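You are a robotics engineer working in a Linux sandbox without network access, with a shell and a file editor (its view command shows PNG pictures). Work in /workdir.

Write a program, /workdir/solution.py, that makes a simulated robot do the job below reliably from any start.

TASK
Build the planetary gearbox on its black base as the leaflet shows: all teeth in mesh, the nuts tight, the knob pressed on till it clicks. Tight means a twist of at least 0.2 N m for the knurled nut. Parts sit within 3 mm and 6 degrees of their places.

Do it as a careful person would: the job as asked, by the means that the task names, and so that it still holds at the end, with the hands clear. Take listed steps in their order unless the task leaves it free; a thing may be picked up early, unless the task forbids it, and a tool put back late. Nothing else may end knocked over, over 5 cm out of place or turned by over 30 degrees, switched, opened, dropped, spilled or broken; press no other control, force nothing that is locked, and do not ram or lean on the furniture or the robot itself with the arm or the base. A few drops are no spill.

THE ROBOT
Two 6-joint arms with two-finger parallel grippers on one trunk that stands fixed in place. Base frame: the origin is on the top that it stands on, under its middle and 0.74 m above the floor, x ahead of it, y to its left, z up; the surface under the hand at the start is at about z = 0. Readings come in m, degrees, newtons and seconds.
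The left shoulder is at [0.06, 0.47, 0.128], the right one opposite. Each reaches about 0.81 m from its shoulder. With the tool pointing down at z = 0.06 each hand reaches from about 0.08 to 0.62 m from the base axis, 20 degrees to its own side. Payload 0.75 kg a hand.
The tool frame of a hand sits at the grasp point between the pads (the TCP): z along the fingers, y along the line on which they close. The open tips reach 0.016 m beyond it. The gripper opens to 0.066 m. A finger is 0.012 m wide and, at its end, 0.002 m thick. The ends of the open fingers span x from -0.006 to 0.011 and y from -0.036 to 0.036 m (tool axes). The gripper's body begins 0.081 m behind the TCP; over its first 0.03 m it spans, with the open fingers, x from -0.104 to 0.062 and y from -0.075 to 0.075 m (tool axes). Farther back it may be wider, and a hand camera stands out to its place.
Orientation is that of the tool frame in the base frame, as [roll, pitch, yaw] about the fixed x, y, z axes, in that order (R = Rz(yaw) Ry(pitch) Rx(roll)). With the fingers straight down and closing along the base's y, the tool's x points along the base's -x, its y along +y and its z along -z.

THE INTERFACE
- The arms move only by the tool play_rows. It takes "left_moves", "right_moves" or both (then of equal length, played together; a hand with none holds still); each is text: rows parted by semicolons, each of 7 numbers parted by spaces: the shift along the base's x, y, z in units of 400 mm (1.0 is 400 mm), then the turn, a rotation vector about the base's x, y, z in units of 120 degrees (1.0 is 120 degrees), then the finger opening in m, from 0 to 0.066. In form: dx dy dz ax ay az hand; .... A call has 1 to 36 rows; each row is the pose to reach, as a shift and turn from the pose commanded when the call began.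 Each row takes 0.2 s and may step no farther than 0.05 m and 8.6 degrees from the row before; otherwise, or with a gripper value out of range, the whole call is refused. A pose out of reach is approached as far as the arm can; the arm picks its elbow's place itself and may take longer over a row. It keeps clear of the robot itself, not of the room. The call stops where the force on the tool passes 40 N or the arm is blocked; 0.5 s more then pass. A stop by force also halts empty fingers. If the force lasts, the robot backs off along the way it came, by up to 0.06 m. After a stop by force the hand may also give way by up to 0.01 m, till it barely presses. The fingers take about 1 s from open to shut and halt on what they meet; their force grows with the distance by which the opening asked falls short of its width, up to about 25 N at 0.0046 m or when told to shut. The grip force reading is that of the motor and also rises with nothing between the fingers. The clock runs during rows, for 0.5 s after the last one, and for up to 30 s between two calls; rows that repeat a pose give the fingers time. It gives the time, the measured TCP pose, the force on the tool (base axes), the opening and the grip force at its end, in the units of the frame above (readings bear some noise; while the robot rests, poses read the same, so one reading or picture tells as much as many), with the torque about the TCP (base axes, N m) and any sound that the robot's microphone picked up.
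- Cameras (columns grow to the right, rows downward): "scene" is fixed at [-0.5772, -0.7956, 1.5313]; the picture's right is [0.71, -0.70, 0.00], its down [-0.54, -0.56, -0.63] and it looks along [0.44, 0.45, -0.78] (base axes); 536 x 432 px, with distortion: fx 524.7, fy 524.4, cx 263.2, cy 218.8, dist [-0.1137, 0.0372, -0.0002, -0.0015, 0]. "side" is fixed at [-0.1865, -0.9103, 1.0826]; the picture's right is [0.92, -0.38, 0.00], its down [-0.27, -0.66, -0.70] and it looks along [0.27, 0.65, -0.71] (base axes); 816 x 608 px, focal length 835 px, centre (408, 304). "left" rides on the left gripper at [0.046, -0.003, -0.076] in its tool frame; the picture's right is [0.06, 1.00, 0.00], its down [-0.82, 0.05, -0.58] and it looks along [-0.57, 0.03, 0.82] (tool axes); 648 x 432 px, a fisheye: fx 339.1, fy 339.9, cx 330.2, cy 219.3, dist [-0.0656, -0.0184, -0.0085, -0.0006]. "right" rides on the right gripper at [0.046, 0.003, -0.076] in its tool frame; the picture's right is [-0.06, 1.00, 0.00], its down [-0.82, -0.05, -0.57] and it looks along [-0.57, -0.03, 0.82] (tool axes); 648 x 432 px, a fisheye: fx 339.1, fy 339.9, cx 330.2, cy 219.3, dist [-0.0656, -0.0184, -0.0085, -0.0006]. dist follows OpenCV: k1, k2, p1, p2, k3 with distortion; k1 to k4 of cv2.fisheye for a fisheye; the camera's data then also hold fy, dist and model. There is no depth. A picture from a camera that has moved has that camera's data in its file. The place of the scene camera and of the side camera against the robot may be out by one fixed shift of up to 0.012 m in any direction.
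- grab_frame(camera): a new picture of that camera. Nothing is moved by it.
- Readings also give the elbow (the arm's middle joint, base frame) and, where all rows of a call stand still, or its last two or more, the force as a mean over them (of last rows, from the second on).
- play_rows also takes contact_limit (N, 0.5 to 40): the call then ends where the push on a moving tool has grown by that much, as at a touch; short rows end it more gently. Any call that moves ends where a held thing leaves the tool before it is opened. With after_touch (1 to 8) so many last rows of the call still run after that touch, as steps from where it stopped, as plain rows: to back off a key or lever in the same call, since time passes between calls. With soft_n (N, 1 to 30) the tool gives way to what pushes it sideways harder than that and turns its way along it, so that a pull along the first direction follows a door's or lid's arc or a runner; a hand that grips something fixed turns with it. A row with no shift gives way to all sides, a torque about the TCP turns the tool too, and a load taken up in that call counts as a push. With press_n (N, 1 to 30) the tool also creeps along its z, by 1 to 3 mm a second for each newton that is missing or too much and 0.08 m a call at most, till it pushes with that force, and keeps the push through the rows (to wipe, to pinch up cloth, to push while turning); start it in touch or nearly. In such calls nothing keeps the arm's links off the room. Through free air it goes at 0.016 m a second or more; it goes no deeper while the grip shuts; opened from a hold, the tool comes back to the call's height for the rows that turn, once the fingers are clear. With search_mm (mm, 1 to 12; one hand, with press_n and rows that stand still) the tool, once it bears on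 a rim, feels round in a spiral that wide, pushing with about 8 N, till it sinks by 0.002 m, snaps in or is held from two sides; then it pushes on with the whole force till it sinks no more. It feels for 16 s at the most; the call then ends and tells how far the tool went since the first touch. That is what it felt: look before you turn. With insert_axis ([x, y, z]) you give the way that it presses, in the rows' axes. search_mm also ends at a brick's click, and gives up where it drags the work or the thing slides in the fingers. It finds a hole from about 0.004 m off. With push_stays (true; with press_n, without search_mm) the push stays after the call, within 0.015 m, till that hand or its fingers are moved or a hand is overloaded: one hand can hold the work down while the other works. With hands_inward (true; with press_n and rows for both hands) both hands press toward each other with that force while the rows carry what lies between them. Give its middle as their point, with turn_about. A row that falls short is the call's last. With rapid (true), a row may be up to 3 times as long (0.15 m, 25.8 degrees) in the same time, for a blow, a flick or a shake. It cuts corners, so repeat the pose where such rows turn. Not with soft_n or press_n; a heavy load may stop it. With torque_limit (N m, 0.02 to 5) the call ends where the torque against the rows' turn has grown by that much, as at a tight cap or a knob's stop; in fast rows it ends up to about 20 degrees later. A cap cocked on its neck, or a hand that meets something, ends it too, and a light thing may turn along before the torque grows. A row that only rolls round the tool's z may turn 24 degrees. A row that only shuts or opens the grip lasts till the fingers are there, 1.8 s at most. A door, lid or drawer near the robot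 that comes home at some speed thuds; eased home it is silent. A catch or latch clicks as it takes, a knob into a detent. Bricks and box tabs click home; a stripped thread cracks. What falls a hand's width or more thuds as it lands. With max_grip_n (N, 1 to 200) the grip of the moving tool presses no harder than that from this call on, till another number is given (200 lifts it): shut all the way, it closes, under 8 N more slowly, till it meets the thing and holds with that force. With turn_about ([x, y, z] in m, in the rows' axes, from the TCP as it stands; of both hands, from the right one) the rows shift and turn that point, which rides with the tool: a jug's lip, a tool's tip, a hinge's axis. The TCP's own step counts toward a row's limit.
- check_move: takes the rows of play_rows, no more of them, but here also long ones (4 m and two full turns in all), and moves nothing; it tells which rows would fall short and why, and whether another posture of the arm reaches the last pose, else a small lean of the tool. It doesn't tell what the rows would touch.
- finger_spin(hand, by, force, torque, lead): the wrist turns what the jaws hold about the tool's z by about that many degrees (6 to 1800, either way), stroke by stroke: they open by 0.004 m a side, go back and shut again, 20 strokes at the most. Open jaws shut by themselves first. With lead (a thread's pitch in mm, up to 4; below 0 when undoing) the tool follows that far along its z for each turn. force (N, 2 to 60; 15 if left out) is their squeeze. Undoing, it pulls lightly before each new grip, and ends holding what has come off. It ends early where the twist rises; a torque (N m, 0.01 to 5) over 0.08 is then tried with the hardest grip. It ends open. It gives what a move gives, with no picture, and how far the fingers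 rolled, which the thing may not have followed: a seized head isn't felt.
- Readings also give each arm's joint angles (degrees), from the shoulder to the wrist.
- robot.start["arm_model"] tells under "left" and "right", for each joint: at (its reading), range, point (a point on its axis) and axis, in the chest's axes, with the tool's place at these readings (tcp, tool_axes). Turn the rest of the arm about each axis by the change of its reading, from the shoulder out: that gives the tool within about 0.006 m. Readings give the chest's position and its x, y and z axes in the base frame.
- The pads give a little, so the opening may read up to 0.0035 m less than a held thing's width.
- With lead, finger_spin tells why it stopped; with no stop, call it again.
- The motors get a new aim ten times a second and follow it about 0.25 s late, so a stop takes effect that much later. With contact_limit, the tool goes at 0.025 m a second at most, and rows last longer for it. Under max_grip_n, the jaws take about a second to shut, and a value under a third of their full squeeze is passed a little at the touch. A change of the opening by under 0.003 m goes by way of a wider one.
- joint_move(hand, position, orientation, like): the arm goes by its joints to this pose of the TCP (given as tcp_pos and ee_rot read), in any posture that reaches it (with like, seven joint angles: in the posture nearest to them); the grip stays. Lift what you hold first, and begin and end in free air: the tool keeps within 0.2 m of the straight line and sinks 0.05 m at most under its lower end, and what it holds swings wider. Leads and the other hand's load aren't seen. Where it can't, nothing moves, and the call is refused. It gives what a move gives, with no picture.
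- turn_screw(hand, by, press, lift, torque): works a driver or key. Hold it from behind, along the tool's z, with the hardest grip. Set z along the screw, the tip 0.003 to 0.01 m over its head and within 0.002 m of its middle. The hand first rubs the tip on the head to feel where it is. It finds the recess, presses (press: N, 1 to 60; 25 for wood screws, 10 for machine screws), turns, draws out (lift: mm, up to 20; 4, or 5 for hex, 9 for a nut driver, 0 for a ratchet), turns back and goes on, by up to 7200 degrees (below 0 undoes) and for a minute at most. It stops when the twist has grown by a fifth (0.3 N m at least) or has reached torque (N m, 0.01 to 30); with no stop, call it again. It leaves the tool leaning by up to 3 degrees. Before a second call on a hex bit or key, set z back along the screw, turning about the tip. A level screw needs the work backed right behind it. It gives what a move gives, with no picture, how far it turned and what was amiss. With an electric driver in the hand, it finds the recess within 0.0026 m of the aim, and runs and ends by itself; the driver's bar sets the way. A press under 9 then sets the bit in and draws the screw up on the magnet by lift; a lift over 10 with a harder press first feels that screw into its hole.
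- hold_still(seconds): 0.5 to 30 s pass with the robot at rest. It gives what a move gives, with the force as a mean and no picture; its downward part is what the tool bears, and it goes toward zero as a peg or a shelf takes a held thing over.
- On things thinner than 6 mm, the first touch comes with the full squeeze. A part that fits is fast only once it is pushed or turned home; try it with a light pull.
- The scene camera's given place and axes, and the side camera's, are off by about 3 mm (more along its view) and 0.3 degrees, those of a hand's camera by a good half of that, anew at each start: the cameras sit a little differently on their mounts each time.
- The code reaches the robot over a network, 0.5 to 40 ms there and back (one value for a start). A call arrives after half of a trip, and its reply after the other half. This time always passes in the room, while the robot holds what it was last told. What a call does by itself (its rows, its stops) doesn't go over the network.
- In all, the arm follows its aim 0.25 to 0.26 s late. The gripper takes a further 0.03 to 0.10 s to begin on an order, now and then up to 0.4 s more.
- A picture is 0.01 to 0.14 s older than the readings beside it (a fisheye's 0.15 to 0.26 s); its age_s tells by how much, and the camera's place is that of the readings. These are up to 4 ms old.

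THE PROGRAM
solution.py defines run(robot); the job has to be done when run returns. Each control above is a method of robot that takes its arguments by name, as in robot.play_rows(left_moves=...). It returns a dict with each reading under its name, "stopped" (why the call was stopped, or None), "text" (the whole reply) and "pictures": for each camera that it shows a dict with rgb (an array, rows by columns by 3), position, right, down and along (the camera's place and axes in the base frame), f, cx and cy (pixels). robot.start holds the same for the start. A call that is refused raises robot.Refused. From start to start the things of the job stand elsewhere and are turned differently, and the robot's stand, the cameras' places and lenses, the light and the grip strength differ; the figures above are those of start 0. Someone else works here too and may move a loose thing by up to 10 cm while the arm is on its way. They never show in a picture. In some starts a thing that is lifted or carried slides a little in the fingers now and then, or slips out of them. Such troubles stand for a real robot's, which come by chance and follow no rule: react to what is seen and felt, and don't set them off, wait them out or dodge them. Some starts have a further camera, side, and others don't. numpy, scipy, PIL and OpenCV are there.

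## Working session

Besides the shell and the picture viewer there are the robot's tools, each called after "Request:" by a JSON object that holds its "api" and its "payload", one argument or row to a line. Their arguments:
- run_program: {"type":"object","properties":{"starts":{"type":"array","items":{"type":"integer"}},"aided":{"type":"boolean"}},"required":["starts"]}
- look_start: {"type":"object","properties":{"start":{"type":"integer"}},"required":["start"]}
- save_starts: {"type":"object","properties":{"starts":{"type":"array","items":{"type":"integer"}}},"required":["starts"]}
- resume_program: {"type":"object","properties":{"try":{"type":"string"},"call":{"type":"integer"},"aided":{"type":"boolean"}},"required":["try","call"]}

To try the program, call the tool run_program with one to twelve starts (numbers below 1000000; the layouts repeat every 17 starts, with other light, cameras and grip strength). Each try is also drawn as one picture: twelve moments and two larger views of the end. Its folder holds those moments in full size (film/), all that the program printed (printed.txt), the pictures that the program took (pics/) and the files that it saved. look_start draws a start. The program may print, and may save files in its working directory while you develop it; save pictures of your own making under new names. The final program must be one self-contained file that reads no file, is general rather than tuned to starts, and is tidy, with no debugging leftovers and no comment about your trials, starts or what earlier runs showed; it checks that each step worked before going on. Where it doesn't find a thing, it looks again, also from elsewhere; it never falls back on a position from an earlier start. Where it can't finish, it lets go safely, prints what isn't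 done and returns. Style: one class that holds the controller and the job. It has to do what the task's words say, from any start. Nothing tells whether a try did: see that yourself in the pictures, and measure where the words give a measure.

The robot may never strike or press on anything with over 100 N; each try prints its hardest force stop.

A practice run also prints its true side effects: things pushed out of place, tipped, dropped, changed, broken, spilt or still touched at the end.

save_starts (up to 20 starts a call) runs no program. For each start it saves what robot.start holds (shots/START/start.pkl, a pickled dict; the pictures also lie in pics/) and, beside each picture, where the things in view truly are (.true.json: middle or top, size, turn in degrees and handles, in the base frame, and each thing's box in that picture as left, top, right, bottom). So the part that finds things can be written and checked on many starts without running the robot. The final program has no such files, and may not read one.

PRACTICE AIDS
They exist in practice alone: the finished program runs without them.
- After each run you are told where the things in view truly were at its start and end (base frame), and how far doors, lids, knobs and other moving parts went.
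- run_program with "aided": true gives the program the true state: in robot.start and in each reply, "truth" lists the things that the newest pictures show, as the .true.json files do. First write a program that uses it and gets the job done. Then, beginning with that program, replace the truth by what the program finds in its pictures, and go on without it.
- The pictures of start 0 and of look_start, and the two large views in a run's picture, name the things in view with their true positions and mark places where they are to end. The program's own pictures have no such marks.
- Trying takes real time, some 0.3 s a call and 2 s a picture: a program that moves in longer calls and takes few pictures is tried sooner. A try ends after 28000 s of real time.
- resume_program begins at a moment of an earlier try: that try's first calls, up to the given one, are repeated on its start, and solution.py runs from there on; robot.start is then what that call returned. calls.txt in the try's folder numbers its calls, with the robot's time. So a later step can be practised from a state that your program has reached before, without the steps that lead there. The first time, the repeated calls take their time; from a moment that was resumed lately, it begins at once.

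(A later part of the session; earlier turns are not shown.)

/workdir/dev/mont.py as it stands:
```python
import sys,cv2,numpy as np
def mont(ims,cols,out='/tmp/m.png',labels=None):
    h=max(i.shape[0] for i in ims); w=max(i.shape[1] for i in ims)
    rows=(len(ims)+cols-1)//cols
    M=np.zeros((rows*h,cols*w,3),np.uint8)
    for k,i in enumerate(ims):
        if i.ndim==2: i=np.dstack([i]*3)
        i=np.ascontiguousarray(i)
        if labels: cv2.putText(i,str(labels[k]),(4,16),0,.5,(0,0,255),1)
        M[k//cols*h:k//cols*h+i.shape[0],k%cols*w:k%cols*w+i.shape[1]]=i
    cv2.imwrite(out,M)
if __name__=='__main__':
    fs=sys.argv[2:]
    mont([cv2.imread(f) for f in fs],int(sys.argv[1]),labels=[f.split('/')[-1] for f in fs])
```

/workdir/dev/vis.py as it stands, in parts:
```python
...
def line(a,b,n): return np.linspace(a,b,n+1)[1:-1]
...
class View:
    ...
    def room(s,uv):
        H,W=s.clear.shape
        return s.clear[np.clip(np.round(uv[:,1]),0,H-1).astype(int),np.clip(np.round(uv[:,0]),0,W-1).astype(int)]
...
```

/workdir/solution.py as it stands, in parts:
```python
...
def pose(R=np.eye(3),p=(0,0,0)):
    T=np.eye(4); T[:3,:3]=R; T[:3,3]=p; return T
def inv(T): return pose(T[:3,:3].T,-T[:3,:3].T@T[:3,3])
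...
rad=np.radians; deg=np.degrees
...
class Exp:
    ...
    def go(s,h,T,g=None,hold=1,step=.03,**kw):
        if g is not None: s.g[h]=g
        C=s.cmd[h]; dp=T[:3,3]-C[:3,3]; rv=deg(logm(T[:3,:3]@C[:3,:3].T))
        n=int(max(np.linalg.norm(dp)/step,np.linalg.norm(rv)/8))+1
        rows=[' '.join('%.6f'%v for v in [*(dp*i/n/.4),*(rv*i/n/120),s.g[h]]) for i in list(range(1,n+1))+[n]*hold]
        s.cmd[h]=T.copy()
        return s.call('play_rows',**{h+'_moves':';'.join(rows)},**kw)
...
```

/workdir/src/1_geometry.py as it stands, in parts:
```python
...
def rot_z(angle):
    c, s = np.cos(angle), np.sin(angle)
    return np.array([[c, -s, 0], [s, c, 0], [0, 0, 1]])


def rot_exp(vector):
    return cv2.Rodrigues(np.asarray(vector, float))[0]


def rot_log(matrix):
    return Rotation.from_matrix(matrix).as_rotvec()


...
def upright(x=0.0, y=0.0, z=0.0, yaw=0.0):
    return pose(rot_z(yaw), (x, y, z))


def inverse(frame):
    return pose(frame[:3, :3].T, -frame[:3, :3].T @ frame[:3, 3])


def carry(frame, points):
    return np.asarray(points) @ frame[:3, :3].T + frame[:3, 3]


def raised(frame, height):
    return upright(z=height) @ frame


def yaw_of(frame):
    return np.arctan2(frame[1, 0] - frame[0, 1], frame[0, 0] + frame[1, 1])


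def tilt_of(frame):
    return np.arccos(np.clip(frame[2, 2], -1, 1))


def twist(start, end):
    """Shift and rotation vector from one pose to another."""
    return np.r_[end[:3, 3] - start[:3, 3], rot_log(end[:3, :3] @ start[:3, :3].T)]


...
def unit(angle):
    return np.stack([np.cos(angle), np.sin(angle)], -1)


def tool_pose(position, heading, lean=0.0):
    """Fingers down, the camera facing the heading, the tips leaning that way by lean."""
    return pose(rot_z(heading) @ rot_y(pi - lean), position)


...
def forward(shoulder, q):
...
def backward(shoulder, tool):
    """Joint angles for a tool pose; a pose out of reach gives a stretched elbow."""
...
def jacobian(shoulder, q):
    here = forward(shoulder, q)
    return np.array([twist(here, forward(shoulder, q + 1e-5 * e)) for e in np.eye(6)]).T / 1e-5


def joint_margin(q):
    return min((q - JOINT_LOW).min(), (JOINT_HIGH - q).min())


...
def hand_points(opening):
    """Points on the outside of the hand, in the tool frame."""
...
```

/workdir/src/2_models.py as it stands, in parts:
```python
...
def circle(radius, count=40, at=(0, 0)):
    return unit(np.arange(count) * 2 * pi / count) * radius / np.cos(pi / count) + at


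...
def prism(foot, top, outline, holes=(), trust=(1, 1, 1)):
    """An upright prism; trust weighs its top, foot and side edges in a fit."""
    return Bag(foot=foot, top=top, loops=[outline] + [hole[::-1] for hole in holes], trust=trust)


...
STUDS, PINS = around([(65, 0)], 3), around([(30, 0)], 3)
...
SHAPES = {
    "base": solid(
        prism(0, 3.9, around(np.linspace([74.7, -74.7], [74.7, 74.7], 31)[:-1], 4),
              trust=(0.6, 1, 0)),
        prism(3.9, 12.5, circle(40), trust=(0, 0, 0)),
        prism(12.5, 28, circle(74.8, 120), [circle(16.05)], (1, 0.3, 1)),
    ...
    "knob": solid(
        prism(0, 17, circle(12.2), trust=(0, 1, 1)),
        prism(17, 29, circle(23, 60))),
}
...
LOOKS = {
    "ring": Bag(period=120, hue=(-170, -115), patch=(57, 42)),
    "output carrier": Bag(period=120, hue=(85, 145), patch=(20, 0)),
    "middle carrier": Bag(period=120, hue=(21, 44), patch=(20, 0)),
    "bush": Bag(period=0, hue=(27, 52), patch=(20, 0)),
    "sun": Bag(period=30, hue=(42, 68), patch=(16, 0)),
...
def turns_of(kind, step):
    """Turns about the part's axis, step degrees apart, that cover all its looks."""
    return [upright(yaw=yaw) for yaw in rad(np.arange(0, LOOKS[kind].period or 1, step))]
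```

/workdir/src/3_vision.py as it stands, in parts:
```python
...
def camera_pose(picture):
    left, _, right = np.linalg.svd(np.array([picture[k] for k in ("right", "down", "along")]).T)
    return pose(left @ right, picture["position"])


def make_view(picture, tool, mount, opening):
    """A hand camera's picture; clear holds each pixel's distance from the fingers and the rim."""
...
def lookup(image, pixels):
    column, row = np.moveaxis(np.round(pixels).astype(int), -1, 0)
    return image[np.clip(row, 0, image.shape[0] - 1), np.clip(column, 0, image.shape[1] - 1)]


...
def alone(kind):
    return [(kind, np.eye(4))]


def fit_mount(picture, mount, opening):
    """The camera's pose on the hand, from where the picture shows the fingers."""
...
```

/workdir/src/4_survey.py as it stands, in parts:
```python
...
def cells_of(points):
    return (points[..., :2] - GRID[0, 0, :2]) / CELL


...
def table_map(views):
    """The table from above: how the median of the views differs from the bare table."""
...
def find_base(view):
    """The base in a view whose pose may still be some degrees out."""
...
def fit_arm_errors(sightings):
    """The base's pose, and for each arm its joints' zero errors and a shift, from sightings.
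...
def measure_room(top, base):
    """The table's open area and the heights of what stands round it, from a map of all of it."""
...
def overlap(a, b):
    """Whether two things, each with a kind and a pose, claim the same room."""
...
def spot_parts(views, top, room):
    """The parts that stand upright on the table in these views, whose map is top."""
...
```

View /tmp/m.png

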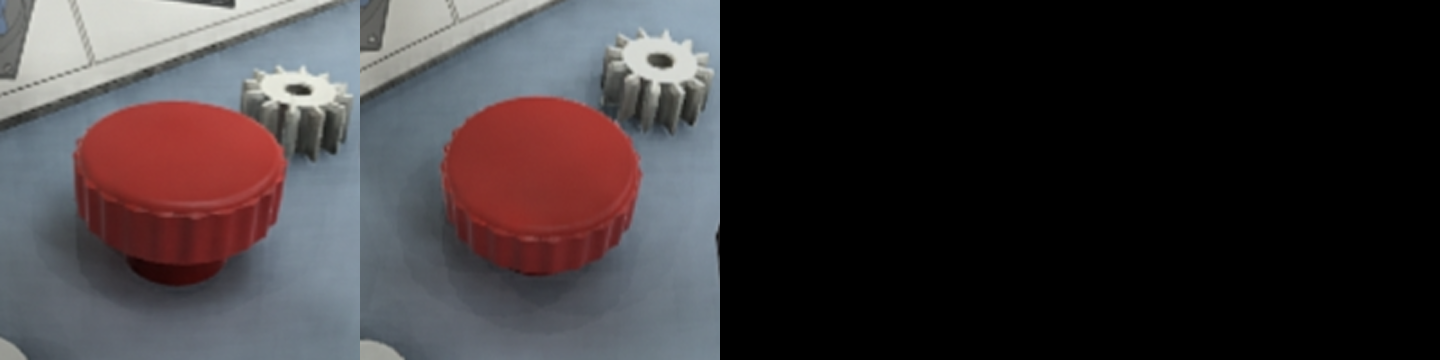

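```bash
cd /workdir && python - <<'EOF'
s=open('src/2_models.py').read()
s=s.replace('''prism(0, 17, circle(12.2), trust=(0, 1, 1)),
        prism(17, 29, circle(23, 60))),''','''prism(0, 15.8, circle(11.3), trust=(0, 1, 1)),
        prism(15.8, 27, circle(21.3, 60))),''')
s+='''# How each part is pinched: the fingertips' middle (radius, angles round the axis and height; the
# fingers close along that radius), the width between them and their room on the way in (mm).
GRIPS = {
    "bush": Bag(radius=0, angles=[0], height=10, width=40, room=24),
    "output carrier": Bag(radius=11.6, angles=[0], height=15.5, width=52.5, room=13.5),
    "middle carrier": Bag(radius=11.6, angles=[0], height=19, width=52.5, room=13.5),
    "ring": Bag(radius=49.5, angles=range(25, 100, 10), height=15, width=13.3, room=18),
    "planet": Bag(radius=0, angles=[15], height=10, width=33, room=18),
    "sun": Bag(radius=0, angles=[0], height=29, width=11.5, room=22),
    "cover": Bag(radius=0, angles=range(0, 120, 15), height=10.5, width=31.8, room=18),
    "nut": Bag(radius=0, angles=[0], height=9, width=26, room=18),
    "knob": Bag(radius=0, angles=[0], height=19.5, width=42.6, room=20),
}


def grip_pose(kind, angle, side, lean):
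    """The tool's pose in the frame of a part that it grips."""
    grip = GRIPS[kind]
    tips = np.r_[unit(angle) * grip.radius, grip.height] * MM
    return tool_pose(tips, angle + side * pi / 2, lean) @ pose(position=-TIP)


def alike(kind, frame):
    """The poses in which a part is no different from the part at this pose."""
    return [frame @ upright(yaw=yaw) for yaw in rad(np.arange(0, 360, LOOKS[kind].period or 15))]


'''
open('src/2_models.py','w').write(s)
EOF
cat > src/5_clearance.py <<'EOF'
# ---------------------------------------------------------------- keeping clear of things

MARGINS = ((0, 400), (1, 60), (2, 20), (4, 6), (8, 2))  # cells of room, and the cost of less
BLOCKED = 300


def obstacle_maps(heights, bodies):
    """Height maps of the room and the bodies in it, grown by each of the margins."""
    heights = heights.copy()
    for kind, frame in bodies:
        shape = SHAPES[kind]
        rows, columns = 3 * np.array(np.nonzero(shape.high[::3, ::3] > 0))
        flat = (np.c_[columns, rows] - shape.half) * shape.cell
        for share in 0, 0.5, 1:
            z = share * shape.high[rows, columns] + (1 - share) * shape.low[rows, columns]
            points = carry(frame, np.c_[flat, z])
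            x, y = np.clip(cells_of(points).round(), 0, np.array(heights.T.shape) - 1).astype(int).T
            np.maximum.at(heights, (y, x), points[:, 2].astype("f4"))
    return [cv2.dilate(heights, cv2.getStructuringElement(cv2.MORPH_ELLIPSE, (2 * cells + 1,) * 2))
            + 0.6 * cells * CELL for cells, _ in MARGINS]


def crowding(maps, points):
    """The cost of points being near obstacles; over BLOCKED where they are in one."""
    cells, z = cells_of(points), points[:, 2]
    cost = 400 * (z.min() < MM)
    for heights, (_, price) in zip(maps[::-1], MARGINS[::-1]):
        if not (z < lookup(heights, cells)).any():
            break
        cost += price
    return cost


def posture_cost(q):
    """The cost of a posture for fine work; over BLOCKED where the arm cannot take it."""
    margin = deg(joint_margin(q))
    stretch = max(0, 48 - deg(q[2]))
    return (1000 * (margin < 0) + 2 * max(0, 10 - margin) + 0.03 * stretch ** 2
            + 1.5 * abs(q[5]) + 2 * abs(q[3]))


EOF
cat > src/6_class.py <<'EOF'
# ---------------------------------------------------------------- the robot and its job

# Places to look from, as heading toward the other arm, radius from the shoulder, height, lean.
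BASE_OUTLOOKS = [(70, 0.33, 0.27, 0), (52, 0.36, 0.27, 0), (35, 0.28, 0.28, 10), (88, 0.25, 0.27, 10)]
TABLE_OUTLOOKS = [(105, 0.2, 0.26, 5), (90, 0.17, 0.24, -20), (45, 0.2, 0.24, -20),
                  (0, 0.2, 0.24, -20), (0, 0.25, 0.28, 10), (30, 0.28, 0.28, 10)]
PARKED = (0, 0.22, 0.25, 0)

# How far a fit may stray from what is expected: mm along and degrees about the part's axes.
STACK_SPREAD = (3, 3, 3, 0.5, 0.5, 0.5)
SEATED_SPREAD = (1, 1, 0.3, 0.1, 0.1, 5)
LOOSE_SPREAD = (20, 20, 0.3, 0.1, 0.1, 10)
HELD_SPREAD = (1, 1, 0.5, 1, 1, 5)

STUD_TOP = 98.5 * MM


class GearboxBuilder:
    """Moves the arms, keeps track of the parts and does the leaflet's steps in order."""

    def __init__(self, robot):
        self.robot = robot
        self.reading = robot.start
        self.arms = [Bag(name=name, shoulder=shoulder, error=np.zeros(6), slack=np.zeros(6),
                         push=np.zeros(6), opening=OPEN, held=None)
                     for name, shoulder in SHOULDERS.items()]
        self.base = None
        self.room = Bag(heights=np.full(GRID_X.shape, -1, "f4"))
        self.loose = []  # parts on the table, with poses in the robot's frame
        self.built = []  # parts in the gearbox, with poses in the frame of its base

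    # ------------------------------------------------------------ moving

    def read_pose(self, arm):
        turn = Rotation.from_euler("xyz", self.reading[f"{arm.name}_ee_rot"], degrees=True)
        return pose(turn.as_matrix(), self.reading[f"{arm.name}_tcp_pos"])

    def joints(self, arm):
        return backward(SHOULDERS[arm.name], self.read_pose(arm)) + arm.error

    def tool(self, arm):
        return forward(arm.shoulder, self.joints(arm))

    def gap(self, arm):
        return self.reading[f"{arm.name}_opening"]

    def play(self, arm, changes, **options):
        """Plays one row for each change of the joints' aim, and notes what friction took of it.

        slack is how far each aim leads its joint within the friction, push how far beyond it.
        """
        before = self.joints(arm)
        aim = before - arm.error + arm.slack
        start = forward(arm.shoulder, aim)
        scale = np.r_[[0.4] * 3, rad([120] * 3)]
        rows = [np.r_[twist(start, forward(arm.shoulder, aim + change)) / scale, arm.opening]
                for change in changes]
        text = ";".join(" ".join(f"{value:.6f}" for value in row) for row in rows)
        self.reading = self.robot.play_rows(**{f"{arm.name}_moves": text}, **options)
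        lead = arm.slack + changes[-1] - (self.joints(arm) - before)
        arm.slack = np.clip(lead, -STICTION, STICTION)
        arm.push = arm.push + lead - arm.slack
        if self.reading["stopped"]:
            arm.slack, arm.push = np.zeros(6), np.zeros(6)
        return not self.reading["stopped"]

    def follow(self, arm, route, speed=1.0):
        """Moves through joint waypoints, easing in and out, with each aim set past the friction."""
        route = np.vstack([self.joints(arm), route])
        fine = np.vstack([np.linspace(a, b, 7)[:-1] for a, b in zip(route, route[1:])] + [route[-1]])
        heading = np.clip((route[-1] - route[max(0, len(route) - 3)]) / rad(0.06), -1, 1)
        fine += np.linspace(0, 1, len(fine))[:, None] * abs(heading) * (
            np.sign(heading) * STICTION - arm.slack)
        poses = [forward(arm.shoulder, q) for q in fine]
        steps = np.array([twist(a, b) for a, b in zip(poses, poses[1:])])
        way = np.r_[0, np.cumsum(np.maximum(norm(steps[:, :3], axis=1) / 0.042,
                                            norm(steps[:, 3:], axis=1) / rad(7.4)) + 1e-9)]
        pace = np.r_[0.5, np.ones(int(way[-1] / speed + 0.2)), 0.6, 0.25]
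        marks = np.cumsum(pace) / pace.sum() * way[-1]
        path = np.array([np.interp(marks, way, column) for column in fine.T]).T
        last = route[0]
        for piece in np.array_split(path, 1 + len(path) // 24):
            if not self.play(arm, piece - last):
                return False
            last = piece[-1]
        return True

    def glide(self, arm, goal, speed=0.5):
        """Moves the tool along a straight line."""
        here = self.tool(arm)
        move = twist(here, goal)
        count = 1 + int(norm(move[:3]) / 0.01)
        route = [backward(arm.shoulder, pose(rot_exp(t * move[3:]) @ here[:3, :3],
                                             here[:3, 3] + t * move[:3]))
                 for t in np.arange(1, count + 1) / count]
        return self.follow(arm, np.clip(route, JOINT_LOW - rad(6), JOINT_HIGH + rad(3)), speed)

    def settle(self, arm, goal, across, height, point=TIP, tries=8):
        """Corrects until a point of the tool is within so many mm of where the goal puts it."""
        for _ in range(tries):
            miss = twist(self.tool(arm) @ pose(position=point), goal @ pose(position=point))
            if (norm(miss[:2]) < across * MM and abs(miss[2]) < height * MM
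                    and norm(miss[3:]) < rad(0.4 + 0.4 * across)):
                return True
            self.glide(arm, goal, 0.3)
        return False

    def fingers(self, arm, opening):
        rows = 2 + int(abs(min(opening, OPEN) - self.gap(arm)) / 0.016)
        arm.opening = min(opening, OPEN)
        self.play(arm, np.zeros((rows, 6)))

    def bodies(self, but=None):
        """Everything known on the table, as (kind, pose in the robot's frame)."""
        if self.base is None:
            return []
        return ([("base", self.base)]
                + [(part.kind, self.base @ part.pose) for part in self.built if part is not but]
                + [(part.kind, part.pose) for part in self.loose if part is not but])

    def swing(self, arm, goal):
        """Takes the tool to a pose in free air by the roomiest of a few routes."""
        maps = obstacle_maps(self.room.heights, self.bodies())
        points = hand_points(self.gap(arm))
        if arm.held:
            points = np.vstack([points, carry(arm.held.pose, SHAPES[arm.held.kind].point[::3])])
        start, end = self.joints(arm), backward(arm.shoulder, goal)

        def lifted(q, height):
            return backward(arm.shoulder, raised(forward(arm.shoulder, q), height))

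        def drawn_in(q, radius):
            place = np.r_[arm.shoulder[:2] + radius * unit(q[0]), 0.19]
            return np.r_[backward(arm.shoulder, tool_pose(place, q[0]))[:5], q[5]]

        def cost(route):
            path = np.vstack([np.linspace(a, b, 3 + int(deg(abs(b - a).max()) / 3))[1:]
                              for a, b in zip([start] + route, route)])[:-1]
            costs = [crowding(maps, carry(forward(arm.shoulder, q), points)) for q in path]
            return max(costs) + 3 * np.mean(costs) + 1000 * (min(map(joint_margin, path)) < -0.1)

        routes = [[end]] + [[via(start, size), via(end, size), end] for via, size in
                            ((lifted, 0.03), (lifted, 0.07), (drawn_in, 0.36), (drawn_in, 0.22))]
        if cost(routes[0]) > 3:
            routes.sort(key=cost)
        return self.follow(arm, routes[0])

    def go_to_outlook(self, arm, outlook):
        heading, radius, height, lean = outlook
        heading = -np.sign(arm.shoulder[1]) * rad(heading)
        place = np.r_[arm.shoulder[:2] + radius * unit(heading), height]
        if norm(self.tool(arm)[:3, 3] - place) > 0.03:
            self.swing(arm, tool_pose(place, heading, rad(lean)))

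    def make_way_for(self, arm):
        for other in self.arms:
            if other is not arm:
                self.go_to_outlook(other, PARKED)

    # ------------------------------------------------------------ seeing

    def snap(self, arm):
        self.reading = self.robot.hold_still(seconds=0.5)
        picture = self.robot.grab_frame(camera=arm.name)["pictures"][arm.name]
        return Bag(arm=arm, picture=picture, joints=self.joints(arm) - arm.error,
                   opening=self.gap(arm))

    def view_of(self, shot):
        arm = shot.arm
        return make_view(shot.picture, forward(arm.shoulder, shot.joints + arm.error), arm.mount,
                         shot.opening)

    def look(self, arm):
        return self.view_of(self.snap(arm))

    def get_bearings(self):
        """Finds the cameras' mounts, the base, the arms' errors, the room and the parts."""
        for arm in self.arms:
            picture = self.robot.grab_frame(camera=arm.name)["pictures"][arm.name]
            told = inverse(self.read_pose(arm)) @ camera_pose(picture)
            fitted = fit_mount(picture, told, OPEN)
            arm.mount = fitted.pose if fitted.quality > 0.5 else told
        shots, sightings = [], []
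        for arm in self.arms:
            self.make_way_for(arm)
            seen = []
            for outlook in BASE_OUTLOOKS:
                self.go_to_outlook(arm, outlook)
                shots.append(self.snap(arm))
                view = self.view_of(shots[-1])
                found = find_base(view)
                if found.quality > 0.42:
                    seen.append((arm.name, shots[-1].joints, inverse(view.tool) @ found.pose))
                if len(seen) == 2:
                    break
            if not seen:
                raise RuntimeError(f"the {arm.name} camera does not find the base")
            sightings += seen
            for outlook in TABLE_OUTLOOKS:
                self.go_to_outlook(arm, outlook)
                shots.append(self.snap(arm))
        self.base, errors = fit_arm_errors(sightings)
        for arm in self.arms:
            arm.error, arm.shoulder = errors[arm.name][:6], arm.shoulder + errors[arm.name][6:]
        views = [self.view_of(shot) for shot in shots]
        top = table_map(views)
        self.room = measure_room(top, self.base)
        self.loose = spot_parts(views, top, self.room)

    def note_parts(self, view):
        """Updates the loose parts from one view."""
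        found = spot_parts([view], table_map([view]), self.room)
        self.loose = found + [old for old in self.loose
                              if not any(overlap(old, new) for new in found)]

    def hunt(self, kind):
        """The loose parts of a kind; where none is known, the table is searched again."""
        for arm, outlook in product(self.arms, BASE_OUTLOOKS + TABLE_OUTLOOKS):
            if any(part.kind == kind for part in self.loose):
                break
            self.make_way_for(arm)
            self.go_to_outlook(arm, outlook)
            self.note_parts(self.look(arm))
        return [part for part in self.loose if part.kind == kind]

    def sight_loose(self, view, part, reach):
        """Measures a part on the table afresh; False where it is no longer there."""
        others = [body for body in self.bodies(part) if norm(body[1] - part.pose, axis=0)[3] < 0.17]
        found = search(view, alone(part.kind), [part.pose @ upright(yaw=yaw) for yaw in
                       rad([0, -6, 6] if LOOKS[part.kind].period else [0])], reach, LOOSE_SPREAD,
                       others)
        if found.quality > 0.3:
            part.pose = upright(*found.pose[:3, 3], yaw_of(found.pose))
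        return found.quality > 0.3

    def sight_held(self, arm, view):
        """Measures how the part sits in the fingers; False where it is not there."""
        held = arm.held
        if abs(self.gap(arm) - GRIPS[held.kind].width * MM) > 6 * MM:
            return False
        found = search(view, alone(held.kind), [view.tool @ held.pose], 14, HELD_SPREAD)
        held.pose = inverse(view.tool) @ found.pose
        return found.quality > 0.25

    def sight_stack(self, arm, view):
        """The base's pose as this view shows it."""
        fixed = alone("base") + [(part.kind, part.pose) for part in self.built
                                 if part.kind in ("bush", "ring", "cover")]
        others = [(part.kind, self.base @ part.pose) for part in self.built
                  if part.kind not in ("bush", "ring", "cover")]
        if arm.held:
            others.append((arm.held.kind, view.tool @ arm.held.pose))
        found = search(view, fixed, [self.base], 14, STACK_SPREAD, others)
        return found.pose if found.quality > 0.25 else self.base

    # ------------------------------------------------------------ planning

    def stance_cost(self, arm, tool, rise, points, maps):
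        """The cost of working at a tool pose and of rising straight up from it."""
        cost = max(posture_cost(backward(arm.shoulder, raised(tool, z))) for z in (0, rise))
        return cost if cost > BLOCKED else cost + crowding(maps, carry(tool, points))

    def plan(self, parts, seats):
        """The easiest way to bring one of the parts, all of one kind, to one of the seats."""
        kind = parts[0].kind
        spec = GRIPS[kind]
        wide, narrow = (hand_points((spec.width + room) * MM) for room in (spec.room, 5))
        seat_maps = obstacle_maps(self.room.heights, self.bodies())
        options = []
        for arm, angle, side, lean in product(self.arms, spec.angles,
                                              (1, -1) if LOOKS[kind].period == 120 else (1,),
                                              (0, 8, -8, 16, -16, 24, -24, 32)):
            grip = grip_pose(kind, rad(angle), side, rad(lean))
            cost, seat = min(((self.stance_cost(arm, self.base @ seat @ grip,
                                                self.headroom() - seat[2, 3], narrow, seat_maps),
                               seat) for seat in seats), key=lambda entry: entry[0])
            options.append(Bag(arm=arm, grip=grip, seat=seat, cost=cost + 0.3 * abs(lean)))
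        options.sort(key=lambda option: option.cost)
        best = Bag(cost=np.inf)
        for part in parts:
            maps = obstacle_maps(self.room.heights, self.bodies(part))
            for option, start in product(options, alike(kind, part.pose)):
                if option.cost > best.cost:
                    break
                cost = option.cost + self.stance_cost(option.arm, start @ option.grip, 0.06, wide,
                                                      maps)
                if cost < best.cost:
                    best = Bag(**{**vars(option), "cost": cost}, part=part, start=start)
        return best

    def headroom(self):
        """The height at which a part's foot passes over the gearbox."""
        return 0.014 + max([STUD_TOP] + [part.pose[2, 3] + SHAPES[part.kind].height
                                         for part in self.built])

    # ------------------------------------------------------------ handling

    def pick(self, arm, part, grip):
        """Takes a part from the table; False where it was gone or did not stay in the fingers."""
        spec = GRIPS[part.kind]
        self.make_way_for(arm)
        arm.opening = min(OPEN, (spec.width + spec.room) * MM)
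        self.swing(arm, raised(part.pose @ grip, 0.075))
        for height, reach in (0.04, 40), (0, 12):
            self.settle(arm, raised(part.pose @ grip, height), 2.5, 6 if height else 2.5)
            if not self.sight_loose(self.look(arm), part, reach):
                self.loose = [other for other in self.loose if other is not part]
                self.glide(arm, raised(part.pose @ grip, 0.14))
                self.note_parts(self.look(arm))
                return False
        self.settle(arm, part.pose @ grip, 0.8, 0.8)
        arm.held = Bag(kind=part.kind, pose=inverse(self.tool(arm)) @ part.pose)
        self.loose = [other for other in self.loose if other is not part]
        self.fingers(arm, max(0, spec.width - 10) * MM)
        self.glide(arm, raised(self.tool(arm), 0.06))
        return self.sight_held(arm, self.look(arm))

    def ease(self, arm):
        """Takes back what the aim has been pushed beyond the hand's place."""
        self.play(arm, np.linspace(0, 1, 4)[1:, None] * -arm.push)

    def wiggle(self, arm, point, across, turn):
        """Circles a point of the tool and rocks the tool about the upright through it."""
        tool = self.tool(arm)
        into_joints = np.linalg.inv(jacobian(arm.shoulder, self.joints(arm)))
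        changes = []
        for k, size in enumerate(np.sin(np.linspace(0, pi, 15)[1:]) ** 0.5):
            spin = np.array([0, 0, size * rad(turn) * np.sin(0.8 * k)])
            shift = np.r_[size * across * MM * unit(1.15 * k), 0]
            changes.append(into_joints @ np.r_[shift - np.cross(spin, tool[:3, :3] @ point), spin])
        self.play(arm, np.array(changes))

    def lower(self, arm, goal, entry, rest):
        """Lowers the held part toward the tool pose goal; gives the height that is left.

        The part meets its seat entry above the goal, and is to stop rest above it.
        """
        point = arm.held.pose[:3, 3]

        def left():
            return carry(self.tool(arm), point)[2] - carry(goal, point)[2]

        arm.push, stalls = np.zeros(6), 0
        while left() > rest + 0.7 * MM and stalls < 4:
            height = left()
            if height < entry - 4 * MM:
                drift = carry(self.tool(arm), point) - carry(goal, point)
                goal = upright(*(0.3 * drift[:2])) @ goal
            step = min(height - rest, (2.5 if stalls or height > entry - 6 * MM else 6) * MM)
            self.glide(arm, raised(goal, height - step), 0.15)
            if height - left() > 0.4 * step:
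                stalls = 0
                continue
            stalls += 1
            if stalls > 1:
                self.wiggle(arm, point, stalls, 0.7 * stalls)
                if height - left() > 2 * MM:
                    stalls = 0
        return left()

    def insert(self, arm, seat, entry, rest):
        """Brings the held part over its seat and lowers it in; False where it would not go."""
        held = arm.held
        self.swing(arm, raised(self.base @ seat @ inverse(held.pose), self.headroom() - seat[2, 3]))
        for attempt in range(6):
            view = self.look(arm)
            if not self.sight_held(arm, view):
                return False
            goal = self.sight_stack(arm, view) @ seat @ inverse(held.pose)
            point = held.pose[:3, 3]
            if attempt:
                self.settle(arm, raised(goal, entry + 2 * MM), 0.4, 1.2, point, 12)
                if self.lower(arm, goal, entry, rest) < max(rest + MM, entry - 7 * MM):
                    self.ease(arm)
                    return True
                self.ease(arm)
            self.settle(arm, raised(goal, entry + 7 * MM), 1.2, 2, point)
        return False

    def release(self, arm):
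        self.fingers(arm, self.gap(arm) + 7 * MM)
        arm.held = None
        self.glide(arm, raised(self.tool(arm), 0.02), 0.3)
        tool = self.tool(arm)
        self.glide(arm, raised(tool, self.headroom() + 0.005 - carry(tool, TIP)[2]))

    def inspect(self, arm, kind, seat):
        """Measures the part just put in; gives its pose in the frame of the base."""
        self.fingers(arm, OPEN)
        view = self.look(arm)
        base = self.sight_stack(arm, view)
        others = [("base", base)] + [(part.kind, base @ part.pose) for part in self.built]
        fits = [search(view, alone(kind), [base @ raised(seat, z) @ upright(yaw=yaw) for yaw in
                                           rad([0, -5, 5] if LOOKS[kind].period else [0])],
                       3, SEATED_SPREAD, others, 1) for z in (0, 0.003, 0.007)]
        return inverse(base) @ max(fits, key=lambda fit: fit.quality).pose

    def fit_part(self, kind, seats, rim, rest=0.0):
        """Puts a part of a kind into one of the seats, whose rim is at the given height."""
        seats = [seat for place in seats for seat in alike(kind, place)]
        for _ in range(4):
            parts = self.hunt(kind)
            if not parts:
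                raise RuntimeError(f"no {kind} is to be found")
            way = self.plan(parts, seats)
            way.part.pose = way.start
            if not self.pick(way.arm, way.part, way.grip):
                if way.arm.held:
                    raise RuntimeError("lost")
                continue
            if not self.insert(way.arm, way.seat, rim - way.seat[2, 3], rest):
                raise RuntimeError("no insert")
            if kind == "nut":
                self.screw(way.arm, way.seat)
            if kind == "knob":
                self.press(way.arm, way.seat)
            self.release(way.arm)
            found = self.inspect(way.arm, kind, way.seat)
            self.built.append(Bag(kind=kind, pose=upright(*way.seat[:3, 3], yaw_of(found))))
            return self.built[-1]
        raise RuntimeError(f"the {kind} would not go in")

    # ------------------------------------------------------------ the leaflet

    def build_stage(self, carrier, floor):
        """Adds a ring at the floor's height and three planets; gives the seat of their sun."""
        ring = self.fit_part("ring", [upright(z=floor)], STUD_TOP, 1 * MM)
        level = carrier.pose[2, 3] + SHAPES[carrier.kind].height - 15 * MM
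        gap = yaw_of(ring.pose) + rad(5)
        for _ in range(3):
            turn = yaw_of(carrier.pose)
            seats = [upright(*pin, level, 3 * gap - 2 * turn)
                     for pin in PINS @ rot_z(turn)[:2, :2].T * MM]
            seats = [seat for seat in seats if all(norm(seat[:3, 3] - part.pose[:3, 3]) > 0.012
                                                   for part in self.built)]
            self.fit_part("planet", seats, floor + 24 * MM, 7 * MM)
        return upright(z=level, yaw=4 * yaw_of(carrier.pose) - 3 * gap + rad(15))

    def build(self):
        self.get_bearings()
        self.fit_part("bush", [upright(z=14 * MM)], 28 * MM, 5.5 * MM)
        carrier = self.fit_part("output carrier", [upright(z=15.5 * MM) @ turn for turn in
                                                   turns_of("output carrier", 10)], 30 * MM, 2 * MM)
        seat = self.build_stage(carrier, 28 * MM)
        carrier = self.fit_part("middle carrier", [seat @ turn for turn in
                                                   turns_of("middle carrier", 30)],
                                seat[2, 3] + 16 * MM, 1 * MM)
        seat = self.build_stage(carrier, 52 * MM)
        self.fit_part("sun", [seat], seat[2, 3] + 16 * MM, 1 * MM)
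        self.fit_part("cover", [upright(z=76 * MM)], seat[2, 3] + 51 * MM, 1 * MM)


def run(robot):
    GearboxBuilder(robot).build()
EOF
cat > dev/hooks.py <<'EOF'


# ---- dev hooks
import time as _time, traceback as _tb, pickle as _pk, os as _os
cv2.setNumThreads(1)
np.set_printoptions(suppress=True, linewidth=200, precision=1)
_LOG = open('dev.txt', 'w', buffering=1); _os.makedirs('v', exist_ok=True)
_CUR = Bag(n=0, fits=[], depth=0, view=None)
def _log(*a): print('  ' * _CUR.depth, *a, file=_LOG)
def _p(T): return f'{T[:3,3]*1e3}r{deg(rot_log(T[:3,:3]))}'
def _tw(a, b): t = twist(a, b); return f'{t[:3]*1e3}r{deg(t[3:])}'
_search0 = search
def search(view, bodies, guesses, *a, **k):
    f = _search0(view, bodies, guesses, *a, **k)
    if view is _CUR.view and len(_CUR.fits) < 10:
        g = min(guesses, key=lambda g: norm(twist(g, f.pose) * [50, 50, 50, 1, 1, 1]))
        _CUR.fits.append((bodies[0][0], f.pose, f.quality)); _log(f'fit#{_CUR.n}', bodies[0][0], '%.2f %.0f' % (f.quality, f.support), _tw(g, f.pose))
        _pk.dump(_CUR.fits, open(f'v/{_CUR.n:03d}f.pkl', 'wb'))
    return f
class Dev(GearboxBuilder):
    calls = 0; moves = []
    def play(s, arm, changes, **o):
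        q = s.joints(arm); sl = arm.slack.copy(); r = super().play(arm, changes, **o); s.calls += 1
        s.moves.append((arm.name, s.reading['t'], q, sl, changes[-1], len(changes), s.joints(arm), s.ctx))
        if s.reading['stopped'] or 'out of reach' in s.reading['text']: _log('!!STOP', s.reading['stopped'], s.extra())
        elif s.extra(): _log('!!', s.extra())
        if s.ctx in ('lower',): _log('.', len(changes), s.tool(arm)[:3, 3] * 1e3, 'push', (jacobian(arm.shoulder, q) @ arm.push)[:3] * 1e3, 'F', s.reading[arm.name + '_force'])
        return r
    ctx = ''
    def extra(s): return [l for l in s.reading['text'].split('\n') if not l.startswith(('t:', 'left_', 'right_', 'chest', 'left joints', 'right joints'))]
    def look(s, arm):
        shot = s.snap(arm); v = s.view_of(shot); _CUR.n += 1; _CUR.fits = []; _CUR.view = v
        pic = {**shot.picture, 'rgb': cv2.imencode('.png', shot.picture['rgb'])[1]}
        _pk.dump(dict(picture=pic, tool=v.tool, mount=arm.mount, opening=shot.opening, hand=arm.name, base=s.base, built=s.built, loose=s.loose, held=arm.held, truth=s.reading.get('truth')), open(f'v/{_CUR.n:03d}.pkl', 'wb'))
        return v
def _wrap(name, after=lambda s, r, *a, **k: r, quiet=False):
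    f = getattr(Dev, name, None)
    if f is None: return
    def g(s, *a, **k):
        if not quiet: _log(f'{name} t={s.reading["t"]:.0f}', *[x if isinstance(x, str) else getattr(x, 'name', getattr(x, 'kind', '')) for x in a if isinstance(x, (str, Bag))])
        _CUR.depth += 1; c = s.calls; old = s.ctx; s.ctx = name
        try: r = f(s, *a, **k)
        finally: _CUR.depth -= 1; s.ctx = old
        x = after(s, r, *a, **k)
        if x is not None: _log(f'={name}[{s.calls-c}]', x)
        return r
    setattr(Dev, name, g)
_wrap('get_bearings', lambda s, r: (_p(s.base), [str(deg(a.error)) for a in s.arms], sorted(p.kind[:2] for p in s.loose), _pk.dump((s.base, s.room, s.loose, s.arms), open('scene.pkl', 'wb'))))
_wrap('plan', lambda s, r, *a, **k: r and f'{r.arm.name} cost {r.cost:.0f} from {r.start[:2,3]*1e3} lean {180-deg(tilt_of(r.grip)):.0f} q {deg(backward(r.arm.shoulder, r.start@r.grip)).round()} -> {deg(backward(r.arm.shoulder, s.base@r.seat@r.grip)).round()}', True)
_wrap('settle', lambda s, r, arm, goal, ac, h, point=TIP, *a, **k: f'{r} ({ac},{h}) ' + _tw(goal @ pose(position=point), s.tool(arm) @ pose(position=point)) if ac < 1 or not r else None, True)
_wrap('lower', lambda s, r, arm, goal, entry, *a, **k: f'left {r*1e3:.1f} of {entry*1e3:.1f} off ' + _tw(goal, s.tool(arm)))
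_wrap('inspect', lambda s, r, arm, kind, seat, *a: None if r is None else _tw(seat, r))
_wrap('fingers', lambda s, r, arm, o: f'{o*1e3:.1f} -> {s.gap(arm)*1e3:.1f}' if o < s.gap(arm) - .002 else None, True)
for _n in 'pick', 'insert': _wrap(_n)
for _n in 'fit_part', 'note_parts': _wrap(_n, lambda *a, **k: None)
def run(robot):
    d = Dev(robot); t0 = _time.time()
    try: d.build()
    except Exception: _log(_tb.format_exc()); print(_tb.format_exc()[-300:])
    finally:
        _pk.dump(d.moves, open('moves.pkl', 'wb')); print('built', len(d.built), 'real %.0f cpu %.0f' % (_time.time() - t0, _time.process_time()))
EOF
cat > build.sh <<'EOF'
#!/bin/bash
# ./build.sh [dev [extra.py]]
cd /workdir; cat src/[0-9]_*.py > solution.py
if [ "$1" = dev ]; then cat dev/hooks.py $2 >> solution.py; fi
python -c "import ast;ast.parse(open('/workdir/solution.py').read())"; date
EOF
chmod +x build.sh; ./build.sh dev
cat > /tmp/c.py <<'EOF'
exec(open('/workdir/dev/lib.py').read())
for n in (0,1,12):
    b=GearboxBuilder(Bag(start=None)); b.base,b.room,b.loose=pickle.load(open(f'/tmp/scene{n}.pkl','rb'))
    for k,seats in (('bush',[upright(z=.0195)]),('output carrier',[upright(z=.018)@t for t in turns_of('output carrier',10)]),('ring',[upright(z=.028)]),('planet',[upright(.03,0,.042)]),('cover',[upright(z=.076)])):
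        t=time.time(); seats=[s for p in seats for s in alike(k,p)]
        for p in b.hunt(k):
            r=b.plan([p],seats)
            print(n,k,f'{r.arm.name} cost {r.cost:.0f} from {r.start[:2,3]*1e3} lean {180-deg(tilt_of(r.grip)):.0f} q {deg(backward(r.arm.shoulder, r.start@r.grip)).round()} -> {deg(backward(r.arm.shoulder, b.base@r.seat@r.grip)).round()}','%.1f'%(time.time()-t))
EOF
python /tmp/c.py
```

```text
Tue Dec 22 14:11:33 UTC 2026
0 bush right cost 91 from [ 104.81 -138.75] lean 0 q [ 82.   9. 121.  -0.  51.  52.] -> [71. 24. 93.  0. 63. -4.] 0.1
0 output carrier left cost 11 from [-77.17 164.06] lean 0 q [-116.    7.  122.   -0.   51.   47.] -> [-76.  42.  60.  -0.  78.  35.] 0.2
0 ring left cost 1 from [228.2  362.44] lean 0 q [-43. -10. 143.  -0.  47. -36.] -> [-80.  40.  62.  -0.  78.  16.] 0.1
0 ring right cost 1 from [ 211.12 -393.06] lean 0 q [ 44. -24. 155.  -0.  49.  -5.] -> [ 77.  20.  97.   0.  64. -17.] 0.3
0 planet right cost 4 from [ 223.81 -233.67] lean 0 q [ 55.   2. 130.  -0.  48.  -6.] -> [67. 23. 89. -0. 68. 52.] 0.1
0 planet left cost 6 from [ 99.67 151.32] lean 8 q [-81.  12. 117.  -2.  59. -14.] -> [-75.  40.  60.   7.  76. 119.] 0.1
0 planet left cost 6 from [303.57 127.24] lean 8 q [-54.  27.  91.  -1.  69.  -4.] -> [-75.  40.  60.   7.  76. 119.] 0.2
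0 planet right cost 9 from [ 68.38 -77.1 ] lean 8 q [ 88.  14. 114.   3.  45. -16.] -> [70. 21. 94. -8. 62. 59.] 0.3
0 planet left cost 6 from [149.59 254.65] lean 8 q [-68.  -2. 136.   1.  54.   6.] -> [-75.  40.  60.   7.  76. 119.] 0.4
0 planet right cost 8 from [  -9.96 -116.73] lean 8 q [ 106.   10.  120.   -9.   47. -115.] -> [ 72.  23.  90.  -9.  67. -89.] 0.5
0 cover left cost 3 from [302.25 211.35] lean 0 q [-47.  12. 116.  -0.  52.  -0.] -> [-74.  42.  50.   0.  88. -59.] 0.1
1 bush left cost 88 from [ 59.6  252.23] lean 0 q [-90. -10. 144.  -0.  46.  -0.] -> [-56.  36.  72.  -0.  72.   4.] 0.1
1 output carrier left cost 10 from [219.9   72.66] lean 0 q [-67.  21. 100.   0.  59. -55.] -> [-54.  35.  72.   0.  73.  -4.] 0.2
1 ring right cost 7 from [ 332.49 -325.69] lean 8 q [ 18.   0. 131.   2.  41. -10.] -> [60. 42. 58. -6. 74. 46.] 0.1
1 ring left cost 1 from [495.47 474.99] lean 0 q [  7.  22.  98.  -0.  59. -10.] -> [-50.  30.  79.   0.  71. -25.] 0.3
1 planet right cost 12 from [ 170.31 -204.65] lean 16 q [ 66.  -7. 143.   4.  28. -11.] -> [60. 46. 50. -4. 69. 16.] 0.1
1 planet left cost 4 from [ 167.91 -102.51] lean 8 q [-80.  48.  54.   1.  70.  -4.] -> [-55.  33.  72.   5.  68. -41.] 0.1
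1 planet left cost 3 from [132.88 325.75] lean 0 q [-63. -22. 154.   0.  47. -14.] -> [-53.  37.  65.  -0.  78. 112.] 0.2
1 planet left cost 3 from [206.25 289.61] lean 0 q [-51.  -8. 142.  -0.  46.   5.] -> [-53.  37.  65.  -0.  78. 112.] 0.3
1 planet right cost 11 from [ 512.26 -202.66] lean 24 q [32. 27. 96. -7. 34. 15.] -> [61. 40. 64. -8. 54. 19.] 0.3
1 planet left cost 6 from [475.86  78.62] lean 8 q [-42.  45.  59.  -3.  69.  25.] -> [-55.  33.  72.   5.  68. -41.] 0.4
1 cover left cost 1 from [316.11 273.39] lean 0 q [-38.   7. 123.   0.  50.  35.] -> [-55.  33.  66.   0.  81. -11.] 0.1
12 bush left cost 93 from [276.16  74.36] lean 16 q [-61.  19. 107.   0.  38.  -1.] -> [-62.  42.  62.   1.  60.  -2.] 0.1
12 output carrier left cost 15 from [116.45 164.  ] lean 16 q [-76.  -4. 138. -15.  33.  42.] -> [-63.  42.  62.   1.  61.  -3.] 0.2
12 ring right cost 1 from [ 387.33 -316.43] lean 0 q [ 33.  12. 115.  -0.  53.   0.] -> [ 61.  29.  81.   0.  70. -34.] 0.1
12 ring left cost 6 from [359.67 398.16] lean 8 q [-23.   0. 132.   2.  40.  -9.] -> [-65.  44.  54.  -3.  74.  21.] 0.3
12 planet left cost 13 from [170.2  324.16] lean 16 q [-67. -25. 159.  21.  38. -68.] -> [-60.  45.  52.   5.  68. -17.] 0.1
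12 planet right cost 3 from [ 136.24 -343.21] lean 0 q [ 59. -25. 157.   0.  48. -13.] -> [53. 38. 64. -0. 78. 38.] 0.1
12 planet right cost 3 from [ 201.48 -414.89] lean 0 q [ 21. -24. 156.  -0.  48.  13.] -> [53. 38. 64. -0. 78. 38.] 0.2
12 planet right cost 3 from [118.14 -75.47] lean 0 q [ 82.  19. 105.   0.  56.  -9.] -> [53. 38. 64. -0. 78. 38.] 0.3
12 planet right cost 3 from [181.18  10.62] lean 0 q [76. 35. 77. -0. 68. -4.] -> [53. 38. 64. -0. 78. 38.] 0.3
12 planet left cost 16 from [489.5  -15.01] lean 24 q [-44.  54.  44. -14.  61.  37.] -> [-61.  39.  65.   8.  53. -20.] 0.4
12 cover left cost 7 from [423.04 155.19] lean 16 q [-46.  25.  96.  15.  48. -54.] -> [-60.  40.  55.  -4.  70.  16.] 0.1
```

```bash
cd /workdir && python - <<'EOF'
s=open('src/6_class.py').read()
s=s.replace('''    def stance_cost(self, arm, tool, rise, points, maps):''','''    def stance_cost(self, arm, tool, rise, points, maps, tip_weight=1.0):''')
s=s.replace('''        return cost if cost > BLOCKED else cost + crowding(maps, carry(tool, points))
''','''        if cost > BLOCKED:
            return cost
        tips, points = points[:, 2] > -0.01, carry(tool, points)
        return cost + crowding(maps, points[~tips]) + tip_weight * crowding(maps, points[tips])
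''')
s=s.replace("def plan(self, parts, seats):","def plan(self, parts, seats, rest):").replace("self.plan(parts, seats)","self.plan(parts, seats, rest)")
s=s.replace('''            cost, seat = min(((self.stance_cost(arm, self.base @ seat @ grip,
                                                self.headroom() - seat[2, 3], narrow, seat_maps),
                               seat) for seat in seats), key=lambda entry: entry[0])
            options.append(Bag(arm=arm, grip=grip, seat=seat, cost=cost + 0.3 * abs(lean)))
''','''            costs = [self.stance_cost(arm, raised(self.base @ seat @ grip, rest),
                                      self.headroom() - seat[2, 3], narrow, seat_maps, 0.1)
                     for seat in seats]
            options.append(Bag(arm=arm, grip=grip, seat=seats[np.argmin(costs)],
                               cost=min(costs) + 0.3 * abs(lean)))
''')
open('src/6_class.py','w').write(s)
EOF
./build.sh dev
```

```text
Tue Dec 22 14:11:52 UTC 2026
```

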